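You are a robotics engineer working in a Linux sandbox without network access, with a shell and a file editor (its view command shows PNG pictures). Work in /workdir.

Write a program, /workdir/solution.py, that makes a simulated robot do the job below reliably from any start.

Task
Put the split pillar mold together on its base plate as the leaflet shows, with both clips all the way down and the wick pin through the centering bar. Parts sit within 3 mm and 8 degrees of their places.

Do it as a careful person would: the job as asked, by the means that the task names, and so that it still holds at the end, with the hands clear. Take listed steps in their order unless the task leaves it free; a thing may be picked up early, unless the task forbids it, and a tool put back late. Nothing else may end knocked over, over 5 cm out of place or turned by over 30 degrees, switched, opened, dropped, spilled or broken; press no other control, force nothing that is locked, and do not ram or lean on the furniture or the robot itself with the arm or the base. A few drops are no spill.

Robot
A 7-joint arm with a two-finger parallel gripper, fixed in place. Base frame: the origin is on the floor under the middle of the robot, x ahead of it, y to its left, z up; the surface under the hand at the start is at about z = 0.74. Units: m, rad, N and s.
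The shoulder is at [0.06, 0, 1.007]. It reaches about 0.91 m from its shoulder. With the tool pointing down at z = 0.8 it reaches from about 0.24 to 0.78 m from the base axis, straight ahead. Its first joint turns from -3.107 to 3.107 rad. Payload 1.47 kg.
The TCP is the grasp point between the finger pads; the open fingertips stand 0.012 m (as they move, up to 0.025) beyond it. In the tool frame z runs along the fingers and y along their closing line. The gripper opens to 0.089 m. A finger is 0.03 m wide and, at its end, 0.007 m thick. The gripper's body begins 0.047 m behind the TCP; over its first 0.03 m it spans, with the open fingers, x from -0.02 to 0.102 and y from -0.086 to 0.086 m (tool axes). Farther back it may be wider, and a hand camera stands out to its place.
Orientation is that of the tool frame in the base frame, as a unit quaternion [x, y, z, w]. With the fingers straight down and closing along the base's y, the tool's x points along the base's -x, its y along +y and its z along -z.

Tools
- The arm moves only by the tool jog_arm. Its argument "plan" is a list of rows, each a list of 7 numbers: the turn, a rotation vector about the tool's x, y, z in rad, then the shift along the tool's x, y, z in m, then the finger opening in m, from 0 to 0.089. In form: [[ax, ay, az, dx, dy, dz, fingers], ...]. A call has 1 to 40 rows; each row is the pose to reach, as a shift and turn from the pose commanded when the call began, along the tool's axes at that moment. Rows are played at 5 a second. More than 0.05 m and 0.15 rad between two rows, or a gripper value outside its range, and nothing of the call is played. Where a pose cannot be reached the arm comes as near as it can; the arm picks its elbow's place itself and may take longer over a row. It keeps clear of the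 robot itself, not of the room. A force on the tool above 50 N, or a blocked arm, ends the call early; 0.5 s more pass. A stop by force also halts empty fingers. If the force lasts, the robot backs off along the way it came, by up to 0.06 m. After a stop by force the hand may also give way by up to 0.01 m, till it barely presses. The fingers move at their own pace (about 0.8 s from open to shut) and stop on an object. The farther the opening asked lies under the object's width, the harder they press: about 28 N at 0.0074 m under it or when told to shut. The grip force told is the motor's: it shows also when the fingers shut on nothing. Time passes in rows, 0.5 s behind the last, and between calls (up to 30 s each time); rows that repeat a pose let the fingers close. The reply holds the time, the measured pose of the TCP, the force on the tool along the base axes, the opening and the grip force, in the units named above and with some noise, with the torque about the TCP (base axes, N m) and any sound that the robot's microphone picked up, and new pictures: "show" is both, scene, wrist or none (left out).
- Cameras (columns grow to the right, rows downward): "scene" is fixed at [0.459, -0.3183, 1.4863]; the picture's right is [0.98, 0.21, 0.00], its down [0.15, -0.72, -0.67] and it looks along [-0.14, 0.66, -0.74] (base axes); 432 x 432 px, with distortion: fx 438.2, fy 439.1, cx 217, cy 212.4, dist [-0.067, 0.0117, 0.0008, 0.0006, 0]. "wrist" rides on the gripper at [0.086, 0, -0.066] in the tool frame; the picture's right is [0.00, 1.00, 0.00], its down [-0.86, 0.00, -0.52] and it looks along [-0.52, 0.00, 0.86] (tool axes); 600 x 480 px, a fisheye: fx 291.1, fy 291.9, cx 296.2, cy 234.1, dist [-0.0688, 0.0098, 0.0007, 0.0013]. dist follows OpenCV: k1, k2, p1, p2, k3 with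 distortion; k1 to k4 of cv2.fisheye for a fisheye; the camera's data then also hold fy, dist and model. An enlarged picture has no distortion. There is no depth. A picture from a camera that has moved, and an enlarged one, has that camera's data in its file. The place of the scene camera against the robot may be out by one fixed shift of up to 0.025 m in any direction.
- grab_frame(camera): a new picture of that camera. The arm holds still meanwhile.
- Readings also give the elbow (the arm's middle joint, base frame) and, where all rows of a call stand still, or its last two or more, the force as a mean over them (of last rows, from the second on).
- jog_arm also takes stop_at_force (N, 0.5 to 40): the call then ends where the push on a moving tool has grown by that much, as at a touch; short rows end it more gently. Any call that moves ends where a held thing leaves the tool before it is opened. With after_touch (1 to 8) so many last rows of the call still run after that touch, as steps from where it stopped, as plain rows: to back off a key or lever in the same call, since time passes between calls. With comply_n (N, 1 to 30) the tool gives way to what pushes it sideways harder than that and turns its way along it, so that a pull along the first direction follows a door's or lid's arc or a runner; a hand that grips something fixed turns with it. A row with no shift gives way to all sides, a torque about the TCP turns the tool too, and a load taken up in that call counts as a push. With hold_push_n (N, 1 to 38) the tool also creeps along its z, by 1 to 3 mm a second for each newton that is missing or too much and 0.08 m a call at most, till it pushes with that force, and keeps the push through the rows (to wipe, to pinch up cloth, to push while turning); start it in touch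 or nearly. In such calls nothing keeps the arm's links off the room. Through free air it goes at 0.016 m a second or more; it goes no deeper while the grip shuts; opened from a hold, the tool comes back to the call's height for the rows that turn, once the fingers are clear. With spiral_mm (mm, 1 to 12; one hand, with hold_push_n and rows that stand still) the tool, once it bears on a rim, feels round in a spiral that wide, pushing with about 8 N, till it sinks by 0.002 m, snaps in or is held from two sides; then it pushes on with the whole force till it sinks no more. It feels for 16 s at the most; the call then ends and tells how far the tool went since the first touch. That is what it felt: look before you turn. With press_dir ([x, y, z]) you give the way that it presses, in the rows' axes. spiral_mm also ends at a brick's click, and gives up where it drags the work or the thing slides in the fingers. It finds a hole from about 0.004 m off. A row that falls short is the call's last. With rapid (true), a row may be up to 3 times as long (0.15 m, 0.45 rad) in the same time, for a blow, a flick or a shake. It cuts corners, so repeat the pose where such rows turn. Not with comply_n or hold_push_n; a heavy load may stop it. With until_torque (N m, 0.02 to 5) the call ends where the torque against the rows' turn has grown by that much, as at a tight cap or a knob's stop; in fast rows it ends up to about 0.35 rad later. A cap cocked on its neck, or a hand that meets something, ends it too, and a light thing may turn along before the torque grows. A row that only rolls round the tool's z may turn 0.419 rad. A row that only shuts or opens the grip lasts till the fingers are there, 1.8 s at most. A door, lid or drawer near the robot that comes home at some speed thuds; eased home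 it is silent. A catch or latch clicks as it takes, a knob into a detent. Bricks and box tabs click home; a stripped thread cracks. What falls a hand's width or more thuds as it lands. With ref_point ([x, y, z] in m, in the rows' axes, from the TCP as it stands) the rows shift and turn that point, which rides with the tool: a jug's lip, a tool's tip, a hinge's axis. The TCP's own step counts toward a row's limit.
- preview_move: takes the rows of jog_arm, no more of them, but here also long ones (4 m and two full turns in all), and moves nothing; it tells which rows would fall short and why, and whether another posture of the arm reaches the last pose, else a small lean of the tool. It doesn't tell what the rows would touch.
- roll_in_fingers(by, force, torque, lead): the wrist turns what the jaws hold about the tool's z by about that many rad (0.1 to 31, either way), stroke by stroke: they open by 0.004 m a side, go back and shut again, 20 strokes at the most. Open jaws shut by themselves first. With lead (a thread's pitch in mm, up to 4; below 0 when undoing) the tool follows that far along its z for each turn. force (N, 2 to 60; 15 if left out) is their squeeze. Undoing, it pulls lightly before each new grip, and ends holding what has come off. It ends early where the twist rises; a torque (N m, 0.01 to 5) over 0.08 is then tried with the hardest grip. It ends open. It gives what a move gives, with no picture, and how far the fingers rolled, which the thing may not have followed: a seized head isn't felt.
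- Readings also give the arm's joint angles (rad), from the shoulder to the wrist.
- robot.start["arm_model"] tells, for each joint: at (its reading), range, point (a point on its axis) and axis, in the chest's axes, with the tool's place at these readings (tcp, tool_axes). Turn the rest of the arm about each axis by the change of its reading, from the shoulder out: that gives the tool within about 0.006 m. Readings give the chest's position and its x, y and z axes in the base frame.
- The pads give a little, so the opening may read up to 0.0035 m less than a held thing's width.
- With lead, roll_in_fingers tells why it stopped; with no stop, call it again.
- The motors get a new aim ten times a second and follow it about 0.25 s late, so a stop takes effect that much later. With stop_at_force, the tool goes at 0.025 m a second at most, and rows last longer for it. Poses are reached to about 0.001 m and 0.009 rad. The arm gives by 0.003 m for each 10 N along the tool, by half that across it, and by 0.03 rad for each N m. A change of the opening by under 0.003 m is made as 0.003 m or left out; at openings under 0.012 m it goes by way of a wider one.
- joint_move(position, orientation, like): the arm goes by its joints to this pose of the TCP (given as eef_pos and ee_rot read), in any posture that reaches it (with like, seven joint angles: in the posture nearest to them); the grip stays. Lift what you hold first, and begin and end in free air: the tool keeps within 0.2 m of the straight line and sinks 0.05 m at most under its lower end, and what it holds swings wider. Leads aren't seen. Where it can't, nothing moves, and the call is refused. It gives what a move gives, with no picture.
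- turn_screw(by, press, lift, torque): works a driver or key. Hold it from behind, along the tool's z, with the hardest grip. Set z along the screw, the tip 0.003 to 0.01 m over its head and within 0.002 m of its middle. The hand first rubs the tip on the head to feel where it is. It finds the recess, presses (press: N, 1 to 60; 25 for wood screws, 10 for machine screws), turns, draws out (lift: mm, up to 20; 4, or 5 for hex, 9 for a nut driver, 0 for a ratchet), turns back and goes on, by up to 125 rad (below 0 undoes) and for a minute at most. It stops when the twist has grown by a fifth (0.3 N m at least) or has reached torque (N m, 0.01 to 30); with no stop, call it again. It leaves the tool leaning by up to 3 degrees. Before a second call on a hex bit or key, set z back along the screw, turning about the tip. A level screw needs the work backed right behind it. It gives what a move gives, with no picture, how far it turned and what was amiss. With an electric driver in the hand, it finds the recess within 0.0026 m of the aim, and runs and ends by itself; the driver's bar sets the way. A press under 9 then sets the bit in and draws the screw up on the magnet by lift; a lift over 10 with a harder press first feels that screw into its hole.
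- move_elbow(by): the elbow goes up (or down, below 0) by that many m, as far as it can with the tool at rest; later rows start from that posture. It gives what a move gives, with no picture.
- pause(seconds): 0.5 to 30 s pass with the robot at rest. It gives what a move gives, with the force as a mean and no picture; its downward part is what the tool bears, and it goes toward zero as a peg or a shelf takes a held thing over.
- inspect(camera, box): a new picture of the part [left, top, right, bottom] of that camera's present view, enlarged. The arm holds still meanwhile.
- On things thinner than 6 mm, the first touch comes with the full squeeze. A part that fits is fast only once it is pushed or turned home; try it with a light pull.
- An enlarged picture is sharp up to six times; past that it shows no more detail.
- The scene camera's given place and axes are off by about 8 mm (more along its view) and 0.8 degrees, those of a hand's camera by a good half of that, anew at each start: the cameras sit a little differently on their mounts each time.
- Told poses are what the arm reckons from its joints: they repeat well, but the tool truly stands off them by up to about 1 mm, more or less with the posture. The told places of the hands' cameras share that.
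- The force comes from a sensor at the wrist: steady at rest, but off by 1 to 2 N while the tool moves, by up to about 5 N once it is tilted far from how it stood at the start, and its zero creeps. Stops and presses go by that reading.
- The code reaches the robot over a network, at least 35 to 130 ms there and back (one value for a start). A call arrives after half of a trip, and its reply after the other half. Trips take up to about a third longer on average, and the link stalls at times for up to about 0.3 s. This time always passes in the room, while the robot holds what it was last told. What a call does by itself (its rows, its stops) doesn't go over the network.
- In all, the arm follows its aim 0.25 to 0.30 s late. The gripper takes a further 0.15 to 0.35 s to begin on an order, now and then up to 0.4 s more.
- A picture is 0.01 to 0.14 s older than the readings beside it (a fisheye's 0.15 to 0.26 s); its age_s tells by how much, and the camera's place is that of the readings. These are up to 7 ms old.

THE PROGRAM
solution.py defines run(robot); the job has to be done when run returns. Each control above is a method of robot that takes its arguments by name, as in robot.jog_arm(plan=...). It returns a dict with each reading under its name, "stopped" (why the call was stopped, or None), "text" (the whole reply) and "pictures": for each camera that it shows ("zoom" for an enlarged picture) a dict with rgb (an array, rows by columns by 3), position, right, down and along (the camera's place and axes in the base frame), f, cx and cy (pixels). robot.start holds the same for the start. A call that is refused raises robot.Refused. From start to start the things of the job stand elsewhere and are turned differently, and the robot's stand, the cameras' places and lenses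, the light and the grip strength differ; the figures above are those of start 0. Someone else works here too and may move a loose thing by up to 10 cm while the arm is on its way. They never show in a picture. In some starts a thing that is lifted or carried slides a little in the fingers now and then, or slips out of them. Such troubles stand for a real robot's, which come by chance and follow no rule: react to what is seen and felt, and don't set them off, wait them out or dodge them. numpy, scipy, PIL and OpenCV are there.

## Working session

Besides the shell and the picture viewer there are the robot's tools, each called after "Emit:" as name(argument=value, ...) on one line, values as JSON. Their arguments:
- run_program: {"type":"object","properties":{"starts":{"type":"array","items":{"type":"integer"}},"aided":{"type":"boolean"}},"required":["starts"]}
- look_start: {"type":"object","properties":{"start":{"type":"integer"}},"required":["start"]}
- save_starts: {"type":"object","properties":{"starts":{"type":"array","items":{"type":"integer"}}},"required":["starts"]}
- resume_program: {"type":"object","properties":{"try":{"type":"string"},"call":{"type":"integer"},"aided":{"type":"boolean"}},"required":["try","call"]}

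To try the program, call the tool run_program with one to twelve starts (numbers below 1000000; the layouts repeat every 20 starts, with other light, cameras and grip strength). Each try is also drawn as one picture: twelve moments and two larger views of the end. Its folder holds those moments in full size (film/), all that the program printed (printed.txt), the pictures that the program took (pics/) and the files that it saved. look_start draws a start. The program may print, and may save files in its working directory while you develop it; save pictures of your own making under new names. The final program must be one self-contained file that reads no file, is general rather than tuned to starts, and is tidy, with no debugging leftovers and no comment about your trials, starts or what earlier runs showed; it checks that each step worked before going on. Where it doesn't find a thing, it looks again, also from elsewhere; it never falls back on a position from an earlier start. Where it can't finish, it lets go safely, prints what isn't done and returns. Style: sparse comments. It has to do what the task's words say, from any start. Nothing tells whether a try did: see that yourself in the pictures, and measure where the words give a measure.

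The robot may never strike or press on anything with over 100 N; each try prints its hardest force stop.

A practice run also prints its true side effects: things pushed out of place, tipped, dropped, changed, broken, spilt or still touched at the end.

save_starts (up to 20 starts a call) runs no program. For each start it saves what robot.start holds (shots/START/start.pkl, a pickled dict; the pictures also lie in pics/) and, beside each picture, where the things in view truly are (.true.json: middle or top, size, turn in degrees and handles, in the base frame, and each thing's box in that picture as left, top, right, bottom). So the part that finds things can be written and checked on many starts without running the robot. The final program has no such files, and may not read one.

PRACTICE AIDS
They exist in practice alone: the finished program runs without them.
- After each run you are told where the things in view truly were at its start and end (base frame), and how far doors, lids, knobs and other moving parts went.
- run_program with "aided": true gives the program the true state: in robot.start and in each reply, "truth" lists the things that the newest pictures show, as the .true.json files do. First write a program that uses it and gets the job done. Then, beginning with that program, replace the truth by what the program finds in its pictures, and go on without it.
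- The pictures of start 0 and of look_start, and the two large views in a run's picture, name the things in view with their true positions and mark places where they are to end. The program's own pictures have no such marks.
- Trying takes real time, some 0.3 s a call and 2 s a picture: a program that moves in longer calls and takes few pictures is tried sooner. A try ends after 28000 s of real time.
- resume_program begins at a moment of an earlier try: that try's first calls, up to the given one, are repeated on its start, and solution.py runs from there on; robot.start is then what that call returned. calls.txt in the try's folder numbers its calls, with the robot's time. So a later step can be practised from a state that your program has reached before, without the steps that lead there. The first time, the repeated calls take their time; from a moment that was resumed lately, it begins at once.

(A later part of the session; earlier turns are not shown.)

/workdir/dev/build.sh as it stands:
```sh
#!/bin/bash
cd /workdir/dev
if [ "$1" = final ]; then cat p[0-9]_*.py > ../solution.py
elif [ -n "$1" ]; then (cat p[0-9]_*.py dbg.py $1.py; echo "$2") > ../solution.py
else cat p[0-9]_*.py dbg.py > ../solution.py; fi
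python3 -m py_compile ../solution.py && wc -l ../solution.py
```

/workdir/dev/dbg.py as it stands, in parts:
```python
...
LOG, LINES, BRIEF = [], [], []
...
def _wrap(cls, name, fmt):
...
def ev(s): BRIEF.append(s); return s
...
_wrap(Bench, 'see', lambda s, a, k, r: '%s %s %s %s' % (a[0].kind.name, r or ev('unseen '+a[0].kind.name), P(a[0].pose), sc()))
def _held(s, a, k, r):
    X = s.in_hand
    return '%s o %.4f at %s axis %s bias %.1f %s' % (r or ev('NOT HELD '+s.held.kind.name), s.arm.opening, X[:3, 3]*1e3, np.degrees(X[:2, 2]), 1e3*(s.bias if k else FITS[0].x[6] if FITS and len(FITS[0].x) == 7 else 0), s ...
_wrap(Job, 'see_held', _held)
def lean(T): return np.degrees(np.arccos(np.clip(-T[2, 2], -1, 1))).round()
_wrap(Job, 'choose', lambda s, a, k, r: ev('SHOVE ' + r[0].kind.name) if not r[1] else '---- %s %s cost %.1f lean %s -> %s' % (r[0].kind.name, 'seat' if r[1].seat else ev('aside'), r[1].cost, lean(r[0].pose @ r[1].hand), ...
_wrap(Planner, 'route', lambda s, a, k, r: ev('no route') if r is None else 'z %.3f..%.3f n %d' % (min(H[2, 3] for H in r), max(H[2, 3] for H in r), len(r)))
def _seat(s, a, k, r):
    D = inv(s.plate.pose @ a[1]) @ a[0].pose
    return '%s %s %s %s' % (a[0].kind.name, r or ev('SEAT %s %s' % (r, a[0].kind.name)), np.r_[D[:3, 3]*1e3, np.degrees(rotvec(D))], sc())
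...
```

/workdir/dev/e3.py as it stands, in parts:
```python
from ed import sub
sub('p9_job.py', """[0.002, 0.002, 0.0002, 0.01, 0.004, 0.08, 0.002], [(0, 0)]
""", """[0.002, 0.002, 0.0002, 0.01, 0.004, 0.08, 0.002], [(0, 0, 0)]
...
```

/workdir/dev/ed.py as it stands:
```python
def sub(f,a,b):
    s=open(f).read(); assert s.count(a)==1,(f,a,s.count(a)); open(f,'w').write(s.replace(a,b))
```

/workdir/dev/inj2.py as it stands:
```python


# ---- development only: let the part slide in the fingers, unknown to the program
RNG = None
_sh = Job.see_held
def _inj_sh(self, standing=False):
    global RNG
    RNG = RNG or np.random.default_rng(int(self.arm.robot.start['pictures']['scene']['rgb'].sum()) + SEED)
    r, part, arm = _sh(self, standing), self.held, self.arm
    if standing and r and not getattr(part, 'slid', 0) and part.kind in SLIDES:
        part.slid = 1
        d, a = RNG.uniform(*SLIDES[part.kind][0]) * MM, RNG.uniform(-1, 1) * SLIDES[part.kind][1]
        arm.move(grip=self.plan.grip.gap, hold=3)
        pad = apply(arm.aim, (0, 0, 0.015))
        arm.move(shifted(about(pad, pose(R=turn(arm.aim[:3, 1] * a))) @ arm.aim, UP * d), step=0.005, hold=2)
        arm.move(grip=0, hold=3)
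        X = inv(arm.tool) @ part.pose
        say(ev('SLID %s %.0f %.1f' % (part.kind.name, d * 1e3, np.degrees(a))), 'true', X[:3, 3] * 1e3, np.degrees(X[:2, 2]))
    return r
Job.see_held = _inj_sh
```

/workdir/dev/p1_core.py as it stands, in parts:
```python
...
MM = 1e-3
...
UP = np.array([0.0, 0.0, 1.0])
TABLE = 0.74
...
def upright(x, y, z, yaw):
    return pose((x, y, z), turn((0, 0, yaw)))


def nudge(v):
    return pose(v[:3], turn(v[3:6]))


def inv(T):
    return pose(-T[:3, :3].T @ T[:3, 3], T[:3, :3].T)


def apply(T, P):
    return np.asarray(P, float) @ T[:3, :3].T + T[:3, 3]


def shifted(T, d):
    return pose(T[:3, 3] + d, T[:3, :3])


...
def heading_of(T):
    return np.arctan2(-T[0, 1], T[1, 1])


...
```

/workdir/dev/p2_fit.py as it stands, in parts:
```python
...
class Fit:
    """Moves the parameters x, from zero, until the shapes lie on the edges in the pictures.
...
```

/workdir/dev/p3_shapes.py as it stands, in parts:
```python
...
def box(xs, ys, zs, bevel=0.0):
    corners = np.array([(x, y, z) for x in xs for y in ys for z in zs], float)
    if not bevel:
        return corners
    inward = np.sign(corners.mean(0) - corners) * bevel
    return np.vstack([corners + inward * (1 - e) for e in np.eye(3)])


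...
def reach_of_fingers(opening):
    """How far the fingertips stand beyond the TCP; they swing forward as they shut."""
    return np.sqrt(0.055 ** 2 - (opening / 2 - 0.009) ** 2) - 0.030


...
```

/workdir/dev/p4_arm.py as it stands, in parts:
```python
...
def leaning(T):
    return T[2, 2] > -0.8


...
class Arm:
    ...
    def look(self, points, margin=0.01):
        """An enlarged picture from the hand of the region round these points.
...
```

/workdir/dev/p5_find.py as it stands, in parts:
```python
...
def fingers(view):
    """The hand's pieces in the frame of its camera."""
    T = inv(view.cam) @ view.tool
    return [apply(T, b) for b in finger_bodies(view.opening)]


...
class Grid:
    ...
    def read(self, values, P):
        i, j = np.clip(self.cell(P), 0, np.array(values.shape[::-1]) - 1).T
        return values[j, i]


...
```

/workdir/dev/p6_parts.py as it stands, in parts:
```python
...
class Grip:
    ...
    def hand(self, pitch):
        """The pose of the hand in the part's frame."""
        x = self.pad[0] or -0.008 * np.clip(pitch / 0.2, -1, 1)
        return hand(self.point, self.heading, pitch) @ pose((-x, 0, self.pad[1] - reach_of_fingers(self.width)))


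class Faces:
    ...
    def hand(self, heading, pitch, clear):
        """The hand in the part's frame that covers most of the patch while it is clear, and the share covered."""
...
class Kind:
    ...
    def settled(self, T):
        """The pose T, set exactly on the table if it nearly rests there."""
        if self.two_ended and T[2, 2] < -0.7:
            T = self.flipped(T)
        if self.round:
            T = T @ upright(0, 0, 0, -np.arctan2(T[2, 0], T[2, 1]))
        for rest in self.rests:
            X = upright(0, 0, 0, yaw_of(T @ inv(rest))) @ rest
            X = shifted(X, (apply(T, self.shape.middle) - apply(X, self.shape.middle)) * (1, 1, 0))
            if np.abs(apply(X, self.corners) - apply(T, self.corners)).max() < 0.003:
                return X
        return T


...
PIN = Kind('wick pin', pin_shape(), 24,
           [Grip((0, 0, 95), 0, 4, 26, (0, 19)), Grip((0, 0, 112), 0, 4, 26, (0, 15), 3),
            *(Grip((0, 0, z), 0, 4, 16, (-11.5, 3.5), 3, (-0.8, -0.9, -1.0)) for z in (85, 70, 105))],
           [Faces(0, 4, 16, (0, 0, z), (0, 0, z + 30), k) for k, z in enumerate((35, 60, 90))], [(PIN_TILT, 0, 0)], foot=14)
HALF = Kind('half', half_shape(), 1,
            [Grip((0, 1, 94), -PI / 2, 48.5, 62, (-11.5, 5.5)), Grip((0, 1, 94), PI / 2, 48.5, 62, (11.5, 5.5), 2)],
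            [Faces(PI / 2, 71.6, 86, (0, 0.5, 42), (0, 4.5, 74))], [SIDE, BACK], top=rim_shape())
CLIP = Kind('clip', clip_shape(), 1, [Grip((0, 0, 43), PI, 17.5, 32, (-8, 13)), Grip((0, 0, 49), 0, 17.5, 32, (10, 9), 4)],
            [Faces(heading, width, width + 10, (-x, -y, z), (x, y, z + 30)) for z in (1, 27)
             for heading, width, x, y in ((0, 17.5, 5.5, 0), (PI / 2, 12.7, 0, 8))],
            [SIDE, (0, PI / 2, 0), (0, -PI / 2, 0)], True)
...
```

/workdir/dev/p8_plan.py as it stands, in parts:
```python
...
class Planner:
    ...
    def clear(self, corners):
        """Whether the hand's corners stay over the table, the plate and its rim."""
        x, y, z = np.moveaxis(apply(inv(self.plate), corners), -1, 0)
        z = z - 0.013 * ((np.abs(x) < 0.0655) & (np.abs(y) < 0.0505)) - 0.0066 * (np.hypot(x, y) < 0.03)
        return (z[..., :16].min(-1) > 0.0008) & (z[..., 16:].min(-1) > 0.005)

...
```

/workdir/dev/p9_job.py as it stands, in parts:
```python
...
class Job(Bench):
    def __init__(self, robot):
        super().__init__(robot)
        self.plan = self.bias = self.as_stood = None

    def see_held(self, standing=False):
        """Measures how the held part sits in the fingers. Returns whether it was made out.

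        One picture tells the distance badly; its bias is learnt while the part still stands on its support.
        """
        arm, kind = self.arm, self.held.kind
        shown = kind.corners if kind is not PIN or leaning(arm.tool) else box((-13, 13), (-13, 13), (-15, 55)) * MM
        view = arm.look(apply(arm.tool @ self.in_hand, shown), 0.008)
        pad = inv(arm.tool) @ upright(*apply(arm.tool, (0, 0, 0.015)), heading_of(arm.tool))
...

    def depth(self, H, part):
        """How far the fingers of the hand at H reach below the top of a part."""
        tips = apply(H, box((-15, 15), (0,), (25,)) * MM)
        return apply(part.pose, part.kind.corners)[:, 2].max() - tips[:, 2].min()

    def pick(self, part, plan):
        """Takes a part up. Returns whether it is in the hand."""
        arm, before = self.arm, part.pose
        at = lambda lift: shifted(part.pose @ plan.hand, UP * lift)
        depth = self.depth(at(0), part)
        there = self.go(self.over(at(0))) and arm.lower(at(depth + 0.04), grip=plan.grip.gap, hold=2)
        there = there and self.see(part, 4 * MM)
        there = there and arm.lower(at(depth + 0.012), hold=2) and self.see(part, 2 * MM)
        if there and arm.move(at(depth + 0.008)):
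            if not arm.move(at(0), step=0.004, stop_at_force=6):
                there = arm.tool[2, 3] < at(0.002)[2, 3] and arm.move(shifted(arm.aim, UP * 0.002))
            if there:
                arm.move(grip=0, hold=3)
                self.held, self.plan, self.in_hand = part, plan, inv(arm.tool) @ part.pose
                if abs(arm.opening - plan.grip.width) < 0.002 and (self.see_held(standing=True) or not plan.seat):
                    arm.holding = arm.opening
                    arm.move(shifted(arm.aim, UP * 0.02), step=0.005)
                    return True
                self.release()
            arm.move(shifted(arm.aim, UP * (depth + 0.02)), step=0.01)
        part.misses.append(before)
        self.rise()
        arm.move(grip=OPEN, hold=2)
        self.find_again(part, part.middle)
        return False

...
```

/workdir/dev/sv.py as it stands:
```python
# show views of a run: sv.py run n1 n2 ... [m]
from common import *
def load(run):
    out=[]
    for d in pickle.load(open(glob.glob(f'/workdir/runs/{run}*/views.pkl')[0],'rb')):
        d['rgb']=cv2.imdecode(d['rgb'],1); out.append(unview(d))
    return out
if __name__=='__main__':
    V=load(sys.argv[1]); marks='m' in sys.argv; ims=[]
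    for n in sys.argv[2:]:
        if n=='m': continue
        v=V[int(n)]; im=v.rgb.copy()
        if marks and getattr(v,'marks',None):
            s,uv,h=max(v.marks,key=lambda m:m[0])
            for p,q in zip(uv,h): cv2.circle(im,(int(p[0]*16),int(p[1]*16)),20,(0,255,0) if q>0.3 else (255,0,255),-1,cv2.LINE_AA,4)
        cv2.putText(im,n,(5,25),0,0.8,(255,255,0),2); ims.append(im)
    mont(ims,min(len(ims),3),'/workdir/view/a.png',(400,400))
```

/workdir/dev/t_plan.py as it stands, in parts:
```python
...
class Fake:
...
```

View /workdir/view/a.png

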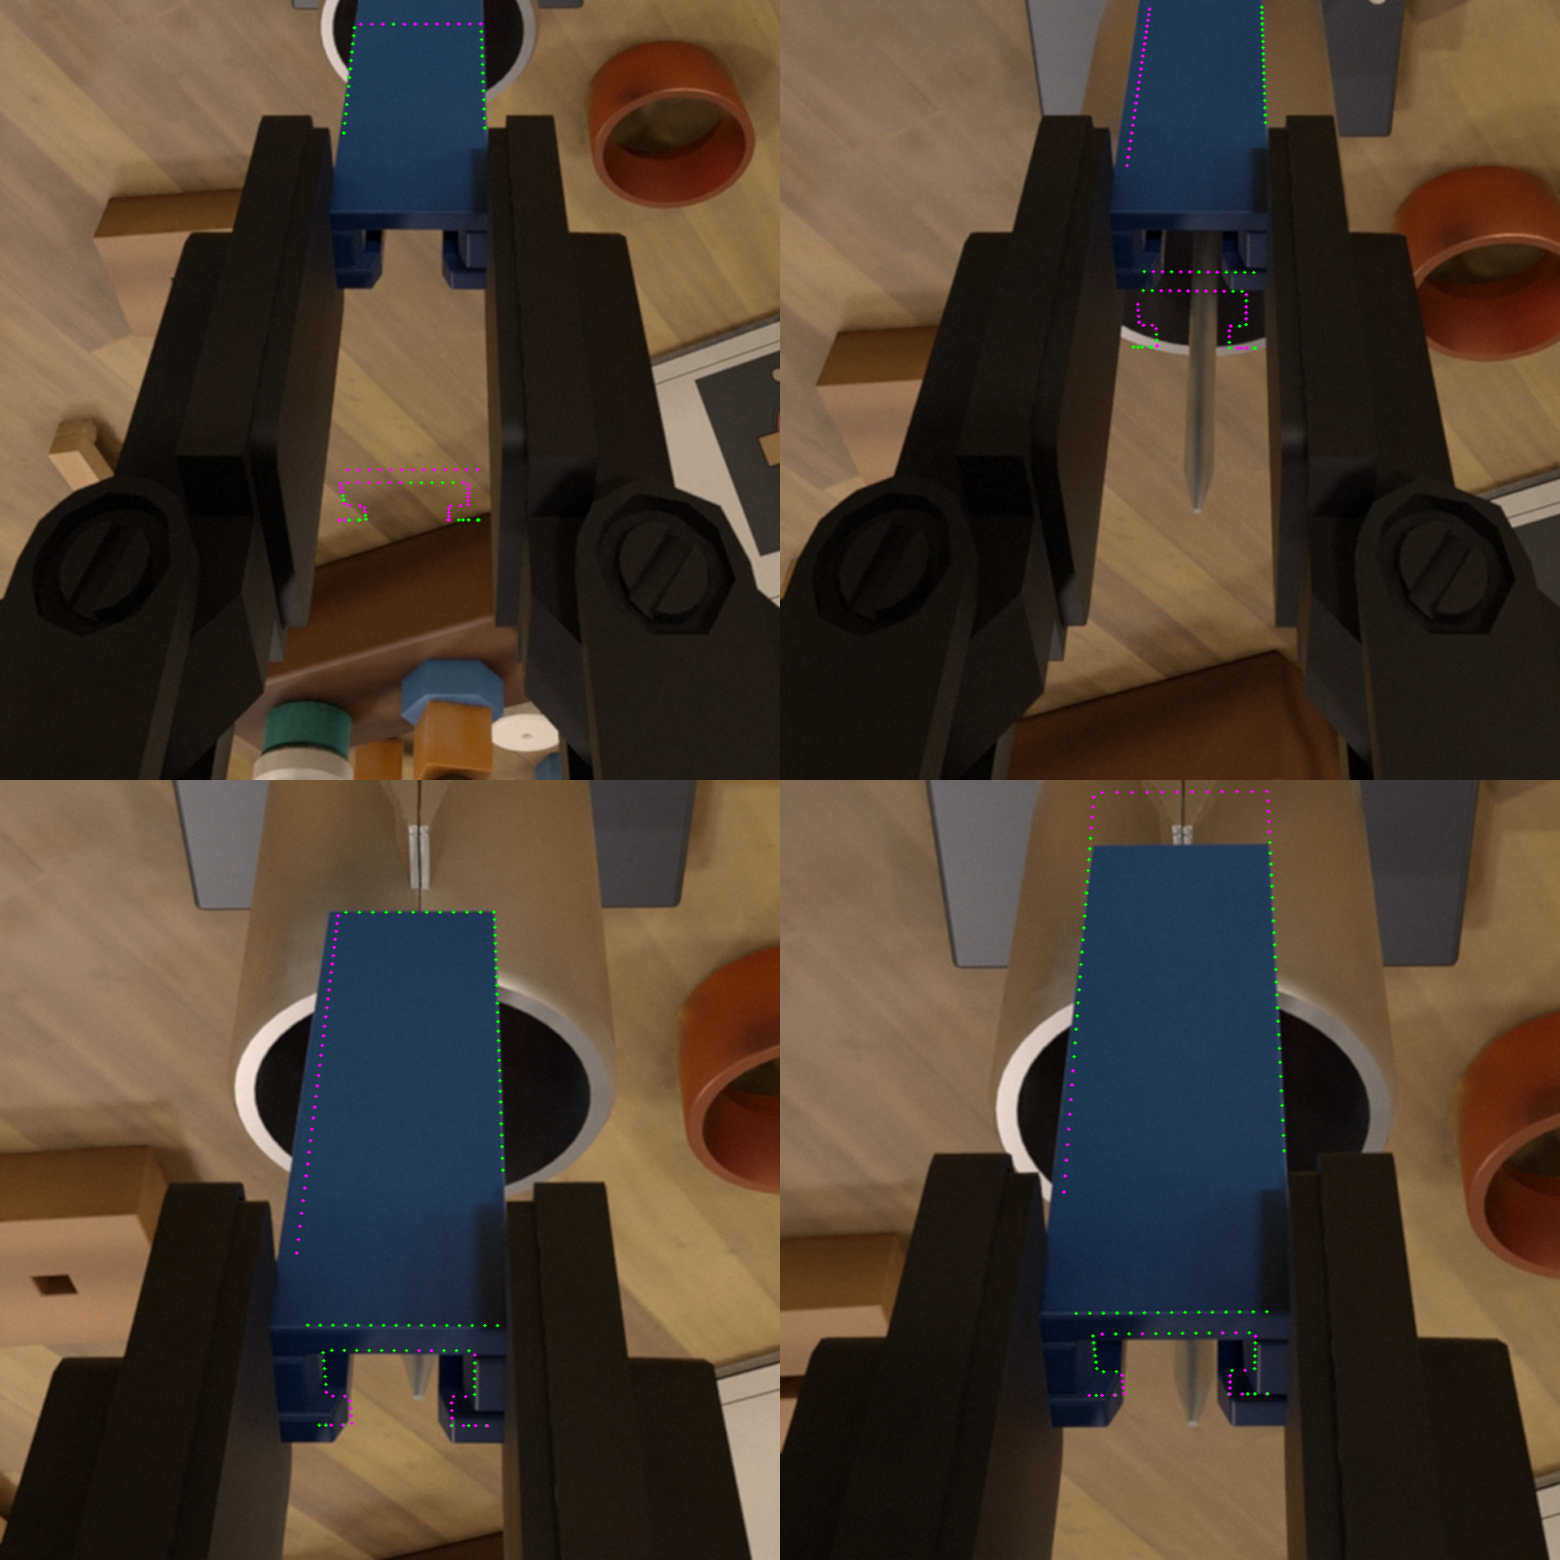

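```bash
cd /workdir/dev; cat > e4.py <<'EOF'
import re
s = open('p9_job.py').read()
a, b = s.index("    def see_held(self"), s.index("    def depth(self")
s = s[:a] + '''    def slipped(self, X, v):
        """The pose X in the hand after a shift and a turn about the pads, along the level axes of the hand."""
        tool = self.arm.tool
        pad = inv(tool) @ upright(*apply(tool, (0, 0, 0.015)), heading_of(tool))
        return pad @ nudge(np.asarray(v, float)) @ inv(pad) @ X

    def picture_held(self, X, margin=0.008):
        arm, kind = self.arm, self.held.kind
        shown = kind.corners if kind is not PIN or leaning(arm.tool) else box((-13, 13), (-13, 13), (-15, 55)) * MM
        return arm.look(apply(arm.tool @ X, shown), margin)

    def fit_held(self, view, X, standing=False):
        """Fits the held part to a picture, beginning at the pose X in the hand.

        One picture tells the distance badly; the last parameter is its error, which adds to the known bias.
        """
        kind, eye, blockers = self.held.kind, inv(self.arm.mount), fingers(view)
        ray = apply(eye @ X, kind.corners.mean(0))
        ray /= np.linalg.norm(ray)
        seen = lambda x: shifted(eye @ self.slipped(X, x[:6]), ray * (self.bias + x[6]))
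        play = ([0.002, 0.002, 0.0002, 0.01, 0.004, 0.08, 0.002] if standing
                else [0.0003, 0.0003, 0.003, 0.01, 0.005 if kind is PIN else 0.04, 0.02, 0.0015])
        fit = Fit(lambda x: [(view, kind.shape, seen(x), blockers)], play, 4 * MM)
        fit.pose = self.slipped(X, fit.x[:6])
        return fit

    def see_standing(self):
        """Measures the held part while it stands on something of known height. Returns whether it was made out."""
        self.bias = 0.0
        fit = self.fit_held(self.picture_held(self.in_hand), self.in_hand, standing=True)
        if fit.score < 0.75 * self.GOOD:
            return False
        self.stood, self.in_hand, self.bias = fit, fit.pose, fit.x[6]
        return True

    def see_held(self):
        """Measures how the held part sits in the fingers. If it fits badly, the ways it may have slid are tried."""
        kind, X = self.held.kind, self.stood.pose
        best = self.fit_held(self.picture_held(self.in_hand), self.in_hand)
        if best.score < 0.85 * self.stood.score:
            view = self.picture_held(X, 0.035)
            gripped = reach_of_fingers(self.arm.opening) - apply(X, kind.corners)[:, 2].min()
            guesses = product(np.arange(0, min(gripped, 0.045), 0.005), (0, 0.1, -0.1, 0.22, -0.22),
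                              (0, 0.09, -0.09) if kind is HALF else (0,))
            fits = [(self.fit_held(view, self.slipped(self.slipped(X, (0, 0, -z, 0, 0, 0)), (0, 0, 0, 0, pitch, 0))
                                   @ upright(0, 0, 0, spin)), abs(pitch)) for z, pitch, spin in guesses]
            X = max(fits, key=lambda f: f[0].score * f[0].framed - 0.3 * f[1])[0].pose
            other = self.fit_held(self.picture_held(X), X)
            if other.score > best.score + 0.05:
                best = other
        if best.score > 0.75 * self.GOOD:
            self.in_hand = best.pose

''' + s[b:]
s = s.replace("self.plan = self.bias = self.as_stood = None", "self.plan = self.bias = self.stood = None")
s = s.replace("self.see_held(standing=True)", "self.see_standing()").replace("self.as_stood", "self.stood.pose")
open('p9_job.py', 'w').write(s)
d = open('dbg.py').read()
a, b = d.index("def _held("), d.index("def lean(T)")
d = d[:a] + '''def _held(s, a, k, r):
    X = s.in_hand; big = np.linalg.norm((X - s.stood.pose)[:3, 3]) if s.stood else 0
    if big > 0.005 and not getattr(s.stood, 'told', 0): s.stood.told = ev('slid %s %.0f' % (s.held.kind.name, big * 1e3))
    return '%s o %.4f at %s axis %s bias %.1f %s' % (ev('NOT HELD '+s.held.kind.name) if r is False else True, s.arm.opening, X[:3, 3]*1e3, np.degrees(X[:2, 2]), 1e3*s.bias, ' '.join('%.2f' % f for f in HELD[:1] + HELD[1:][-1:]) + ' #%d' % (len(LOG)-1) + (HELD.clear() or ''))
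HELD = []
_wrap(Job, 'fit_held', lambda s, a, k, r: HELD.append(r.score))
_wrap(Job, 'see_held', _held)
_wrap(Job, 'see_standing', _held)
''' + d[b:]
open('dbg.py', 'w').write(d)
j = open('inj2.py').read()
j = j.replace("Job.see_held", "Job.see_standing").replace("(self, standing=False)", "(self)").replace("_sh(self, standing)", "_sh(self)").replace("if standing and r", "if r")
open('inj2.py', 'w').write(j)
EOF
python3 e4.py; ./build.sh
cat > t_held.py <<'EOF'
from sv import *
from t_plan import Fake
class S: pass
def test(run, part, X, bias, score, ns):
    V = load(run); job = Job(Fake(3)); arm = job.arm
    job.held = job.parts[part]; job.bias = bias; job.in_hand = X; job.stood = S(); job.stood.pose, job.stood.score = X, score
    for n in ns:
        v = V[n]; arm.look = lambda *a: v
        arm.now = dict(eef_pos=v.tool[:3, 3], ee_rot=Rotation.from_matrix(v.tool[:3, :3]).as_quat(), opening=v.opening); arm.mount = inv(v.tool) @ v.cam
        del scores[:]; t = time.time(); job.see_held(); X = job.in_hand
        print(n, X[:3, 3] * 1e3, np.degrees(X[:2, 2]), '%.1f' % np.degrees(np.arctan2(X[0, 0], X[1, 0])), scores[0], scores[-1], len(scores), '%.1f s' % (time.time() - t))
scores = []
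_fi = Fit.__init__
def fi(s, *a, **k): _fi(s, *a, **k); scores.append(round(s.score, 2))
Fit.__init__ = fi
X = inv(HALF.grips[0].hand(-0.196)); X[:3, 3] = np.array([6.3, -0.4, 110.1]) * MM
test('035_start63', 2, X, -1.2e-3, 0.66, (60, 62, 64, 66, 68, 70, 76, 78))
X = inv(CLIP.grips[0].hand(0)); X[:3, 3] = np.array([-8.4, -0.5, 54.9]) * MM
test('036_start2', 4, X, -0.5e-3, 0.70, (117, 119, 121, 123, 125, 131, 143))
X = inv(PIN.grips[0].hand(0)); X[:3, 3] = np.array([-0.1, 0, 100.6]) * MM
test('035_start11', 1, X, -0.5e-3, 0.71, (31, 33, 35, 37))
EOF
python3 t_held.py
```

```text
1977 ../solution.py
60 [  5.024  -0.991 111.44 ] [-10.231   0.113] -0.5 0.57 0.57 1 0.0 s
62 [  4.867  -0.94  111.507] [-10.15    0.088] -0.4 0.46 0.46 62 3.2 s
64 [ 10.39    1.574 109.632] [-13.645  -1.448] -4.9 0.32 0.49 62 3.3 s
66 [ 10.391   1.593 109.634] [-13.68   -1.522] -4.9 0.49 0.5 62 3.4 s
68 [ 12.905   1.37  108.909] [-15.238  -1.411] -5.0 0.49 0.49 62 3.3 s
70 [ 13.991   1.174 108.561] [-15.928  -1.293] -5.2 0.5 0.5 62 3.5 s
76 [ 17.229   0.787 107.46 ] [-17.926  -1.072] -5.4 0.49 0.5 62 3.2 s
78 [ 16.438   0.986 108.478] [-17.273  -1.208] -5.4 0.44 0.43 62 2.9 s
117 [ 2.244 -0.359 53.706] [-14.787  -0.335] 89.7 0.16 0.34 32 1.0 s
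119 [-13.258   0.474  83.922] [ 4.215 -0.716] 89.8 0.21 0.51 32 1.0 s
121 [ 6.058 -0.231 82.008] [-12.953   0.028] 90.3 0.39 0.53 32 1.0 s
123 [-1.768 -0.258 78.717] [-0.669 -0.171] 89.9 0.44 0.67 32 1.0 s
125 [-0.187 -0.361 78.428] [-2.072 -0.09 ] 90.1 0.67 0.67 1 0.0 s
131 [ 1.557 -0.687 78.058] [-3.631  0.261] 90.0 0.7 0.7 1 0.0 s
143 [ 1.694 -0.953 77.931] [-3.685  0.529] 90.0 0.68 0.68 1 0.0 s
31 [  9.557  -0.846 114.828] [-5.778  0.419] -89.9 0.21 0.67 47 1.8 s
33 [ 15.055   0.097 125.513] [-6.154 -0.117] -89.9 0.33 0.71 47 1.8 s
35 [ 15.443   0.026 125.336] [-6.31  -0.094] -89.8 0.68 0.68 1 0.0 s
37 [ 15.702   0.011 124.901] [-6.429 -0.097] -89.8 0.68 0.68 1 0.0 s
```

```bash
cd /workdir/dev; cat > e5.py <<'EOF'
from ed import sub
sub('p9_job.py', '''    def fit_held(self, view, X, standing=False):
        """Fits the held part to a picture, beginning at the pose X in the hand.
''', '''    def fit_held(self, view, X, shift=(0.003, 0.0003, 0.003), tilt=(0.01, 0.04, 0.02)):
        """Fits the held part to a picture, beginning at the pose X in the hand, with this much play.
''')
sub('p9_job.py', '''        play = ([0.002, 0.002, 0.0002, 0.01, 0.004, 0.08, 0.002] if standing
                else [0.0003, 0.0003, 0.003, 0.01, 0.005 if kind is PIN else 0.04, 0.02, 0.0015])
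        fit = Fit(lambda x: [(view, kind.shape, seen(x), blockers)], play, 4 * MM)
''', '''        fit = Fit(lambda x: [(view, kind.shape, seen(x), blockers)], [*shift, *tilt, 0.0017], 4 * MM)
''')
sub('p9_job.py', "self.in_hand, standing=True)", "self.in_hand, (0.002, 0.002, 0.0002), (0.01, 0.004, 0.08))")
sub('p9_job.py', '''        best = self.fit_held(self.picture_held(self.in_hand), self.in_hand)
''', '''        best = self.fit_held(self.picture_held(self.in_hand), self.in_hand,
                             (0.0003, 0.0003, 0.003), (0.01, 0.005 if kind is PIN else 0.04, 0.02))
''')
EOF
python3 e5.py; python3 t_held.py
```

```text
60 [  5.037  -0.992 111.43 ] [-10.236   0.114] -0.5 0.57 0.57 1 0.0 s
62 [  4.884  -0.94  111.491] [-10.155   0.088] -0.4 0.46 0.46 62 3.5 s
64 [  9.659   1.648 110.714] [-13.72   -1.469] -4.9 0.32 0.49 62 3.1 s
66 [  9.679   1.658 110.669] [-13.736  -1.527] -4.8 0.49 0.49 62 2.9 s
68 [ 12.249   1.429 109.862] [-15.291  -1.415] -5.0 0.49 0.49 62 2.7 s
70 [ 13.39    1.23  109.446] [-15.986  -1.302] -5.1 0.5 0.5 62 2.8 s
76 [ 16.679   0.836 108.271] [-17.978  -1.078] -5.4 0.5 0.5 62 2.8 s
78 [ 15.941   1.05  109.231] [-17.352  -1.228] -5.4 0.44 0.44 62 2.9 s
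117 [ 1.314 -0.354 77.192] [-2.283  0.006] 90.0 0.16 0.47 32 1.1 s
119 [-0.564 -0.344 77.226] [-0.513 -0.037] 90.0 0.66 0.66 1 0.0 s
121 [-0.17  -0.196 77.244] [-0.842 -0.191] 90.2 0.63 0.63 1 0.0 s
123 [-0.704 -0.159 77.208] [-0.328 -0.212] 90.1 0.68 0.68 1 0.0 s
125 [ 0.815 -0.274 76.997] [-1.746 -0.121] 90.2 0.68 0.68 1 0.0 s
131 [ 2.487 -0.606 76.712] [-3.311  0.236] 90.2 0.7 0.7 1 0.0 s
143 [ 2.577 -0.875 76.655] [-3.373  0.51 ] 90.2 0.69 0.69 1 0.0 s
31 [  4.469  -0.907 124.393] [-1.174  0.406] -90.0 0.18 0.7 47 1.7 s
33 [ 15.916   0.1   123.706] [-5.876 -0.119] -89.9 0.31 0.69 47 1.7 s
35 [ 16.058   0.028 123.758] [-5.934 -0.096] -89.8 0.68 0.68 1 0.0 s
37 [ 16.159   0.016 123.7  ] [-5.98  -0.102] -89.8 0.68 0.68 1 0.0 s
```

```bash
cd /workdir/dev; cat > e6.py <<'EOF'
from ed import sub
sub('p6_parts.py', '''        if self.two_ended and T[2, 2] < -0.7:
''', '''        T = shifted(T, UP * max(0, TABLE - apply(T, self.corners)[:, 2].min()))
        if self.two_ended and T[2, 2] < -0.7:
''')
EOF
python3 e6.py; awk '/choose ---- wick/{f=1} /choose ---- half/{f=0} f' ../runs/036_start2/trace.txt | grep -v "see base\|play True\|route\|matches" | cut -c1-170; sed -i 's/d, a = RNG.uniform/d, a = RNG.uniform/' inj2.py; python3 - <<'EOF'
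s = open('/workdir/dev/inj2.py').read()
s = s.replace("@ arm.aim, UP * d), step", "@ arm.aim, UP * d + arm.aim[:3, 0] * RNG.uniform(-1, 1) * SLIDES[part.kind][2] * MM), step")
open('/workdir/dev/inj2.py', 'w').write(s)
EOF
./build.sh inj2 "SEED, SLIDES = 2, {PIN: ((6, 40), 0.08, 6), CLIP: ((5, 24), 0.15, 5), COLLAR: ((3, 15), 0.15, 6), BAR: ((0.5, 5), 0.1, 8), SEAL: ((1, 6), 0.12, 5), HALF: ((0.5, 5), 0.08, 1.5)}"
```

```text
  112 choose ---- wick pin seat cost 0.0 lean 0.0 -> 0.0 
  119 see wick pin True [487.7 -34.9 754. ] -5.2 #28 0.72/164 0.72/164 
  122 see wick pin True [487.9 -34.4 754. ] -8.1 #29 0.69/165 0.70/165 
  129 see_held True o 0.0040 at [ -0.1  -0.3 100.5] axis [-0.1 -0.1] bias -0.2 #30 0.77/117 
  112 pick o 0.0040 
LET wick pin 2/13 h53
  135 SLIP wick pin [473.6 -11.2 892.2] -36.1 tilt 169 None
  144 inspect_seat seal True [-0.8 -1.4  5.   1.  -0.8  0.1] #33 0.83/98 0.83/98 
  151 examine wick pin 0.56 [453.1  27.6 753.8] -122.3 tilt 95 #39 
  145 find_again again wick pin [453.1  27.6 753.8] -122.3 tilt 95 (cpu 4)
  168 choose ---- centering bar aside cost 2.2 lean 0.0 -> 0.0 (cpu 13)
  196 see centering bar True [393.2   2.4 740. ] 51.0 #40 0.78/126 0.78/126 
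  199 see centering bar True [392.9   2.5 740. ] 51.0 #41 0.74/126 0.74/126 
  204 see_held True o 0.0158 at [-0.2 -0.5 32.7] axis [-0.1  0.1] bias -1.0 #42 0.80/87 
  168 pick o 0.0158 
  217 play False z 0.7726 F [-0.1, 0.0, 0.4] o 0.0158 stopped in row 13: the force on the tool changed by as much as was ask  
  228 examine centering bar 0.76 [ 593.7 -175.9  740. ] 161.7 #46 (cpu 3)
  244 choose ---- wick pin aside cost 25.1 lean 0.0 -> 0.0 (cpu 5)
  259 see wick pin True [452.   27.7 753.8] -122.1 tilt 95 #47 0.52/136 0.53/136 
  262 see wick pin True [452.   28.1 753.8] -122.1 tilt 95 #48 0.51/112 0.50/112 
  267 see_held True o 0.0040 at [-48.5   0.5  17.7] axis [57.1 -0.8] bias 0.1 #49 0.84/7 
  244 pick o 0.0040 
  278 play False z 0.7715 F [-0.1, 0.0, 0.8] o 0.0040 stopped in row 14: the force on the tool changed by as much as was ask  
  290 examine wick pin 0.55 [344.3 374.4 753.8] 102.9 tilt 95 #53 
  306 choose ---- wick pin seat cost 11.8 lean 49.0 -> 46.0 
  321 see wick pin True [342.9 374.3 753.8] 102.8 tilt 95 #54 0.38/159 0.38/159 
  324 see wick pin True [342.6 374.  753.8] 103.0 tilt 95 #55 0.37/158 0.37/158 
  329 see_held NOT HELD wick pin o 0.0040 at [38.9  0.  69.5] axis [-41.   0.] bias 0.0 #56 0.26/118 
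  352 examine wick pin 0.56 [344.1 374.6 753.8] 102.8 tilt 95 #62 
  340 find_again again wick pin [344.1 374.6 753.8] 102.8 tilt 95 (cpu 4)
  306 pick NOT PICKED wick pin (cpu 4)
  370 choose ---- wick pin seat cost 13.1 lean 49.0 -> 46.0 
  386 see wick pin True [342.6 374.7 753.8] 102.6 tilt 95 #63 0.38/159 0.39/159 
  388 see wick pin True [343.5 374.5 753.8] 102.6 tilt 95 #64 0.35/159 0.36/159 
  394 see_held True o 0.0040 at [37.7 -0.6 68.3] axis [-41.1  -0.1] bias 1.6 #65 0.46/119 
  370 pick o 0.0040 
  416 see_held True o 0.0040 at [38.5 -0.1 69.2] axis [-41.   -0.7] bias 0.0 #66 0.33/115 0.33/116 0.11/120 0.11/124 0.17/120 0.13/114 0.11/113 0.12/111 
  419 see_held True o 0.0040 at [35.2 -0.7 76.6] axis [-36.   -0.2] bias 0.1 #68 0.32/114 0.11/119 0.12/121 0.15/125 0.16/118 0.42/116 0.12/120 0.33/115 
  420 see_held True o 0.0040 at [35.2 -0.8 76.5] axis [-36.1  -0.2] bias 0.1 #70 0.50/116 0.50/116 0.13/120 0.17/123 0.34/116 0.31/116 0.16/122 0.13/113 
  420 see seal True [373.  152.5 753. ] 149.9 #72 0.53/98 0.58/99 
  422 play False z 0.8493 F [-0.1, -0.3, 0.4] o 0.0040 stopped in row 14: the force on the tool changed by as much as was ask  
  420 touch_down 0.0 0.0 -> 6.7 
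  428 see_held True o 0.0040 at [35.2 -0.3 76.4] axis [-36.1  -0.5] bias -0.6 #73 0.49/115 0.49/116 0.12/121 0.17/123 0.34/116 0.29/116 0.16/122 0.11/112 
  428 see seal True [372.9 152.1 753. ] 150.0 #75 0.65/99 0.59/99 
  430 play False z 0.8493 F [0.1, -0.5, 1.0] o 0.0040 stopped in row 13: the force on the tool changed by as much as was ask  
  428 touch_down 0.0 0.0 -> 6.8 
  436 see_held True o 0.0040 at [35.3 -0.4 76.4] axis [-36.2  -0.4] bias -0.1 #76 0.49/115 0.49/115 0.11/119 0.16/123 0.34/116 0.31/115 0.16/121 0.14/112 
  436 see seal True [373.1 152.3 753. ] 150.0 #78 0.65/99 0.60/99 
  438 play False z 0.8493 F [0.0, -0.3, 0.8] o 0.0040 stopped in row 14: the force on the tool changed by as much as was ask  
  436 touch_down -1.5 0.0 -> 6.7 
  445 see_held True o 0.0040 at [35.4 -0.3 76.4] axis [-36.2  -0.5] bias -0.2 #79 0.48/115 0.48/116 0.13/120 0.18/124 0.37/116 0.29/116 0.16/121 0.11/112 
  445 see seal True [372.9 152.4 753. ] 150.0 #81 0.48/98 0.64/98 
  446 play False z 0.8473 F [0.1, -0.2, 0.0] o 0.0040 stopped in row 15: the force on the tool changed by as much as was ask  
  445 touch_down 1.5 0.0 -> 4.8 
  453 see_held True o 0.0040 at [34.9 -1.2 75.7] axis [-36.3   0.1] bias 0.2 #82 0.50/116 0.14/119 0.11/121 0.14/124 0.15/120 0.33/115 0.14/122 0.09/112 
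  453 see seal True [373.2 152.  753. ] 150.0 #84 0.67/99 0.63/99 
  455 play False z 0.8419 F [0.2, -0.6, 0.8] o 0.0040 stopped in row 17: the force on the tool changed by as much as was ask  
  453 touch_down 3.0 0.0 -> 0.2 
  396 insert wick pin short 0.2 (cpu 3)
  463 inspect_seat wick pin True [-0.2  0.3  2.3 -1.2 -0.1 -0.4] #86 0.65/164 0.65/164 
  396 place ok (cpu 3)
1998 ../solution.py
```

Emit:
run_program(starts=[0,3,6,10,13,15], aided=true)

```text
start 0: the program ran to its end; ended at 569 s after 419 calls; force stops 0; side effects: none; picture: runs/037_start0/film.png
truly, at the start (base frame, m): mold base plate middle [0.394, 0.378, 0.75], turned -147.0 degrees; mold seal middle [0.195, 0.315, 0.748], turned -1.0 degrees; wick pin middle [0.597, 0.264, 0.82], turned -56.0 degrees; mold half middle [0.24, 0.456, 0.79], turned -23.0 degrees; mold half middle [0.546, 0.179, 0.79], turned 87.0 degrees; mold clip middle [0.349, 0.194, 0.769], turned -90.0 degrees; mold clip middle [0.178, 0.495, 0.769], turned 143.0 degrees; pouring collar middle [0.119, 0.563, 0.754], turned 176.0 degrees; centering bar middle [0.626, 0.057, 0.748], turned -110.0 degrees; fall candle middle [-0.045, 0.719, 0.824], turned -41.0 degrees; pillar mold leaflet middle [0.468, 0.639, 0.873], turned -44.0 degrees
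truly, at the end (base frame, m): mold base plate middle [0.394, 0.378, 0.75], turned -147.0 degrees; wick pin middle [0.394, 0.378, 0.827], turned -44.0 degrees; mold half middle [0.401, 0.368, 0.803], turned -148.0 degrees; mold half middle [0.388, 0.389, 0.803], turned 32.0 degrees; mold clip middle [0.366, 0.361, 0.8], turned -147.0 degrees; mold clip middle [0.423, 0.397, 0.8], turned 34.0 degrees; pouring collar middle [0.395, 0.378, 0.856], turned 177.0 degrees; centering bar middle [0.395, 0.378, 0.871], turned -147.0 degrees; pillar mold leaflet middle [0.468, 0.639, 0.873], turned -44.0 degrees; wick pin holder middle [0.597, 0.264, 0.751], turned -56.0 degrees; sample candle pair middle [0.771, 0.46, 0.834], turned 135.0 degrees
The mold is put together.
SLID seal 3 1.4; SLID wick pin 24 3.3; slid wick pin 24; gauge; SLID half 2 4.3; slid half 7; SLID half 2 3.8; slid half 6; SLID clip 20 -3.0; slid clip 19; SLID clip 10 -5.4; slid clip 10; SLID collar 9 -7.3; slid collar 10; SLID centering bar 3 -2.4; slid centering bar 6 | real 574 s

start 3: the program ran to its end; ended at 670 s after 468 calls; force stops 0; side effects: none; picture: runs/037_start3/film.png
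truly, at the start (base frame, m): mold base plate middle [0.369, 0.425, 0.75], turned -20.0 degrees; mold seal middle [0.131, 0.482, 0.748], turned 176.0 degrees; wick pin middle [0.587, 0.472, 0.82], turned -81.0 degrees; mold half middle [0.277, 0.618, 0.79], turned -71.0 degrees; mold half middle [0.636, 0.253, 0.79], turned 116.0 degrees; mold clip middle [0.42, 0.257, 0.769], turned -53.0 degrees; mold clip middle [0.223, 0.556, 0.769], turned -168.0 degrees; pouring collar middle [0.112, 0.619, 0.754], turned 8.0 degrees; centering bar middle [0.482, 0.318, 0.748], turned 130.0 degrees
truly, at the end (base frame, m): mold base plate middle [0.369, 0.426, 0.75], turned -20.0 degrees; wick pin middle [0.369, 0.426, 0.827], turned -79.0 degrees; mold half middle [0.373, 0.438, 0.803], turned -19.0 degrees; mold half middle [0.365, 0.415, 0.803], turned 161.0 degrees; mold clip middle [0.401, 0.415, 0.8], turned -19.0 degrees; mold clip middle [0.337, 0.437, 0.8], turned 161.0 degrees; pouring collar middle [0.369, 0.426, 0.856], turned -22.0 degrees; centering bar middle [0.368, 0.426, 0.871], turned 160.0 degrees; wick pin holder middle [0.583, 0.473, 0.751], turned -81.0 degrees; pillar mold leaflet middle [0.457, 0.738, 0.873], turned -36.0 degrees
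The seal slipped out of the fingers; looking for it.
The mold is put together.
SLID seal 2 3.3; SLIP seal; again seal; SLID wick pin 28 2.8; off; slid wick pin 35; gauge; SLID half 2 -2.5; SLID half 5 0.3; SLID clip 18 6.0; slid clip 17; SLID clip 15 0.8; slid clip 18; SLID collar 5 0.1; slid collar 7; SLID centering bar 4 5.0; centering bar short 2.7; again centering bar | real 661 s

start 6: the program ran to its end; ended at 852 s after 612 calls; force stops 0; side effects: none; picture: runs/037_start6/film.png
truly, at the start (base frame, m): mold base plate middle [0.214, 0.46, 0.75], turned -47.0 degrees; mold seal middle [0.176, 0.327, 0.748], turned 68.0 degrees; wick pin middle [0.426, 0.31, 0.82], turned -22.0 degrees; mold half middle [0.344, 0.509, 0.79], turned -40.0 degrees; mold half middle [0.618, 0.222, 0.79], turned 118.0 degrees; mold clip middle [0.275, 0.26, 0.769], turned -71.0 degrees; mold clip middle [0.162, 0.605, 0.769], turned 170.0 degrees; pouring collar middle [0.305, 0.372, 0.754], turned 7.0 degrees; centering bar middle [0.52, 0.263, 0.748], turned -130.0 degrees; pillar mold leaflet middle [0.433, 0.657, 0.873], turned -45.0 degrees; wick pin holder middle [0.426, 0.31, 0.751], turned -22.0 degrees
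truly, at the end (base frame, m): mold base plate middle [0.214, 0.46, 0.75], turned -47.0 degrees; mold seal middle [0.215, 0.46, 0.761], turned 101.0 degrees; wick pin middle [0.215, 0.46, 0.827], turned -2.0 degrees; mold half middle [0.224, 0.468, 0.803], turned -47.0 degrees; mold half middle [0.206, 0.452, 0.803], turned 133.0 degrees; mold clip middle [0.237, 0.435, 0.8], turned -47.0 degrees; mold clip middle [0.192, 0.485, 0.8], turned 133.0 degrees; pouring collar middle [0.215, 0.46, 0.856], turned 10.0 degrees; centering bar middle [0.215, 0.46, 0.871], turned -47.0 degrees; pillar mold leaflet middle [0.433, 0.657, 0.873], turned -45.0 degrees; wick pin holder middle [0.426, 0.31, 0.751], turned -22.0 degrees; fall candle middle [-0.08, 0.754, 0.824], turned -41.0 degrees
The centering bar slipped out of the fingers; looking for it.
The mold is put together.
TRAVEL FAILED; TRAVEL FAILED; unseen seal; again seal; NOT PICKED seal; SLID seal 5 -3.6; slid seal 8; SLID wick pin 14 -0.8; slid wick pin 23; gauge; SLID half 4 -2.1; no route; slid half 6; SLID half 2 1.4; SLID clip 6 1.6; slid clip 5; SLID clip 17 -5.9; slid clip 20; REFUSED clip; again clip; NOT PLACED clip; SLID collar 14 -5.3; slid collar 14; SLID centering bar 2 -4.3; SLIP centering bar; again centering bar | real 843 s

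start 10: the program ran to its end; ended at 889 s after 641 calls; force stops 0; side effects: none; picture: runs/037_start10/film.png
truly, at the start (base frame, m): mold base plate middle [0.447, 0.438, 0.75], turned 45.0 degrees; mold seal middle [0.273, 0.272, 0.748], turned 138.0 degrees; wick pin middle [0.539, 0.299, 0.82], turned -48.0 degrees; mold half middle [0.362, 0.508, 0.79], turned -30.0 degrees; mold half middle [0.602, 0.215, 0.79], turned 96.0 degrees; mold clip middle [0.46, 0.231, 0.769], turned -30.0 degrees; mold clip middle [0.236, 0.595, 0.769], turned 119.0 degrees; pouring collar middle [0.317, 0.649, 0.754], turned -22.0 degrees; centering bar middle [0.648, 0.3, 0.748], turned -169.0 degrees
truly, at the end (base frame, m): mold base plate middle [0.447, 0.438, 0.75], turned 45.0 degrees; mold seal middle [0.447, 0.438, 0.761], turned 130.0 degrees; wick pin middle [0.447, 0.438, 0.827], turned -105.0 degrees; mold half middle [0.455, 0.429, 0.803], turned -135.0 degrees; mold half middle [0.438, 0.446, 0.803], turned 45.0 degrees; mold clip middle [0.47, 0.462, 0.8], turned 45.0 degrees; mold clip middle [0.422, 0.414, 0.8], turned -135.0 degrees; pouring collar middle [0.446, 0.438, 0.856], turned -27.0 degrees; centering bar middle [0.447, 0.438, 0.871], turned -135.0 degrees; wick pin holder middle [0.528, 0.308, 0.751], turned -49.0 degrees; pillar mold leaflet middle [0.448, 0.744, 0.873], turned -44.0 degrees; sample candle pair middle [0.735, 0.495, 0.834], turned 135.0 degrees
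The clip slipped out of the fingers; looking for it.
The mold is put together.
TRAVEL FAILED; TRAVEL FAILED; unseen seal; again seal; NOT PICKED seal; SLID seal 6 -2.9; SLID wick pin 18 -0.5; slid wick pin 26; gauge; slid wick pin 29; wick pin short -8.3; SEAT None wick pin; again wick pin; NOT PLACED wick pin; aside; wick pin short 2.0; SLID half 4 -1.1; slid half 8; SLID half 1 -2.9; slid half 6; SLID clip 8 -1.1; SLIP clip; again clip; aside; SLID clip 8 5.5; slid clip 9; SLID collar 6 4.8; no route; slid collar 7; SLID centering bar 2 -4.8; slid centering bar 5 | real 819 s

start 13: the program ran to its end; ended at 545 s after 385 calls; force stops 0; side effects: none; picture: runs/037_start13/film.png
truly, at the start (base frame, m): mold base plate middle [0.337, 0.358, 0.75], turned -15.0 degrees; mold seal middle [0.333, 0.532, 0.748], turned -102.0 degrees; wick pin middle [0.513, 0.417, 0.82], turned -45.0 degrees; mold half middle [0.228, 0.575, 0.79], turned -22.0 degrees; mold half middle [0.504, 0.236, 0.79], turned 146.0 degrees; mold clip middle [0.491, 0.321, 0.769], turned -69.0 degrees; mold clip middle [0.246, 0.464, 0.769], turned 151.0 degrees; pouring collar middle [0.274, 0.735, 0.754], turned 167.0 degrees; centering bar middle [0.517, 0.136, 0.748], turned 111.0 degrees; wick pin holder middle [0.513, 0.417, 0.751], turned -45.0 degrees
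truly, at the end (base frame, m): mold base plate middle [0.337, 0.358, 0.75], turned -15.0 degrees; wick pin middle [0.337, 0.358, 0.827], turned -42.0 degrees; mold half middle [0.34, 0.37, 0.803], turned -14.0 degrees; mold half middle [0.334, 0.346, 0.803], turned 166.0 degrees; mold clip middle [0.369, 0.35, 0.8], turned -14.0 degrees; mold clip middle [0.304, 0.366, 0.8], turned 166.0 degrees; pouring collar middle [0.337, 0.358, 0.856], turned 172.0 degrees; centering bar middle [0.338, 0.358, 0.871], turned 165.0 degrees; wick pin holder middle [0.513, 0.417, 0.751], turned -45.0 degrees; sample candle pair middle [0.735, 0.495, 0.834], turned 135.0 degrees; pillar mold leaflet middle [0.468, 0.775, 0.873], turned -49.0 degrees
The mold is put together.
SLID seal 4 4.4; slid seal 8; SLID wick pin 6 -3.5; slid wick pin 10; gauge; SLID half 4 0.8; slid half 6; half short 1.8; SLID half 1 0.6; SLID clip 20 -3.6; slid clip 20; SLID clip 16 -6.5; slid clip 15; SLID collar 6 4.0; no route; TRAVEL FAILED; slid collar 9; SLID centering bar 4 2.9 | real 527 s

start 15: the program ran to its end; ended at 1141 s after 932 calls; force stops 0; side effects: none; picture: runs/037_start15/film.png
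truly, at the start (base frame, m): mold base plate middle [0.479, 0.384, 0.75], turned 43.0 degrees; mold seal middle [0.347, 0.345, 0.748], turned -172.0 degrees; wick pin middle [0.623, 0.268, 0.82], turned -82.0 degrees; mold half middle [0.496, 0.526, 0.79], turned -21.0 degrees; mold half middle [0.777, 0.283, 0.79], turned 125.0 degrees; mold clip middle [0.535, 0.304, 0.769], turned -83.0 degrees; mold clip middle [0.371, 0.625, 0.769], turned 131.0 degrees; pouring collar middle [0.192, 0.658, 0.754], turned 91.0 degrees; centering bar middle [0.622, 0.131, 0.748], turned 18.0 degrees
truly, at the end (base frame, m): mold base plate middle [0.479, 0.384, 0.75], turned 43.0 degrees; wick pin middle [0.48, 0.383, 0.828], turned -123.0 degrees; mold half middle [0.471, 0.393, 0.803], turned 43.0 degrees; mold half middle [0.487, 0.375, 0.803], turned -137.0 degrees; mold clip middle [0.504, 0.407, 0.8], turned 43.0 degrees; mold clip middle [0.455, 0.36, 0.8], turned -136.0 degrees; pouring collar middle [0.479, 0.384, 0.856], turned 96.0 degrees; centering bar middle [0.479, 0.383, 0.871], turned 43.0 degrees; wick pin holder middle [0.611, 0.292, 0.751], turned -32.0 degrees; pillar mold leaflet middle [0.553, 0.739, 0.873], turned -39.0 degrees
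The mold is put together.
SLID seal 4 -4.9; slid seal 6; SLID wick pin 32 -3.9; slid wick pin 42; NOT HELD wick pin; gauge; NOT HELD wick pin; gauge; NOT HELD wick pin; gauge; NOT HELD wick pin; gauge; NOT HELD wick pin; gauge; NOT HELD wick pin; gauge; NOT HELD wick pin; gauge; NOT HELD wick pin; gauge; NOT HELD wick pin; gauge; NOT HELD wick pin; gauge; NOT HELD wick pin; gauge; NOT HELD wick pin; gauge; SEAT None wick pin; again wick pin; NOT PLACED wick pin; SLID half 3 -4.1; slid half 9; SLID half 4 -1.5; SLID clip 16 6.2; slid clip 17; REFUSED clip; again clip; NOT PLACED clip; SLID clip 14 2.6; slid clip 13; pre | real 1251 s
```

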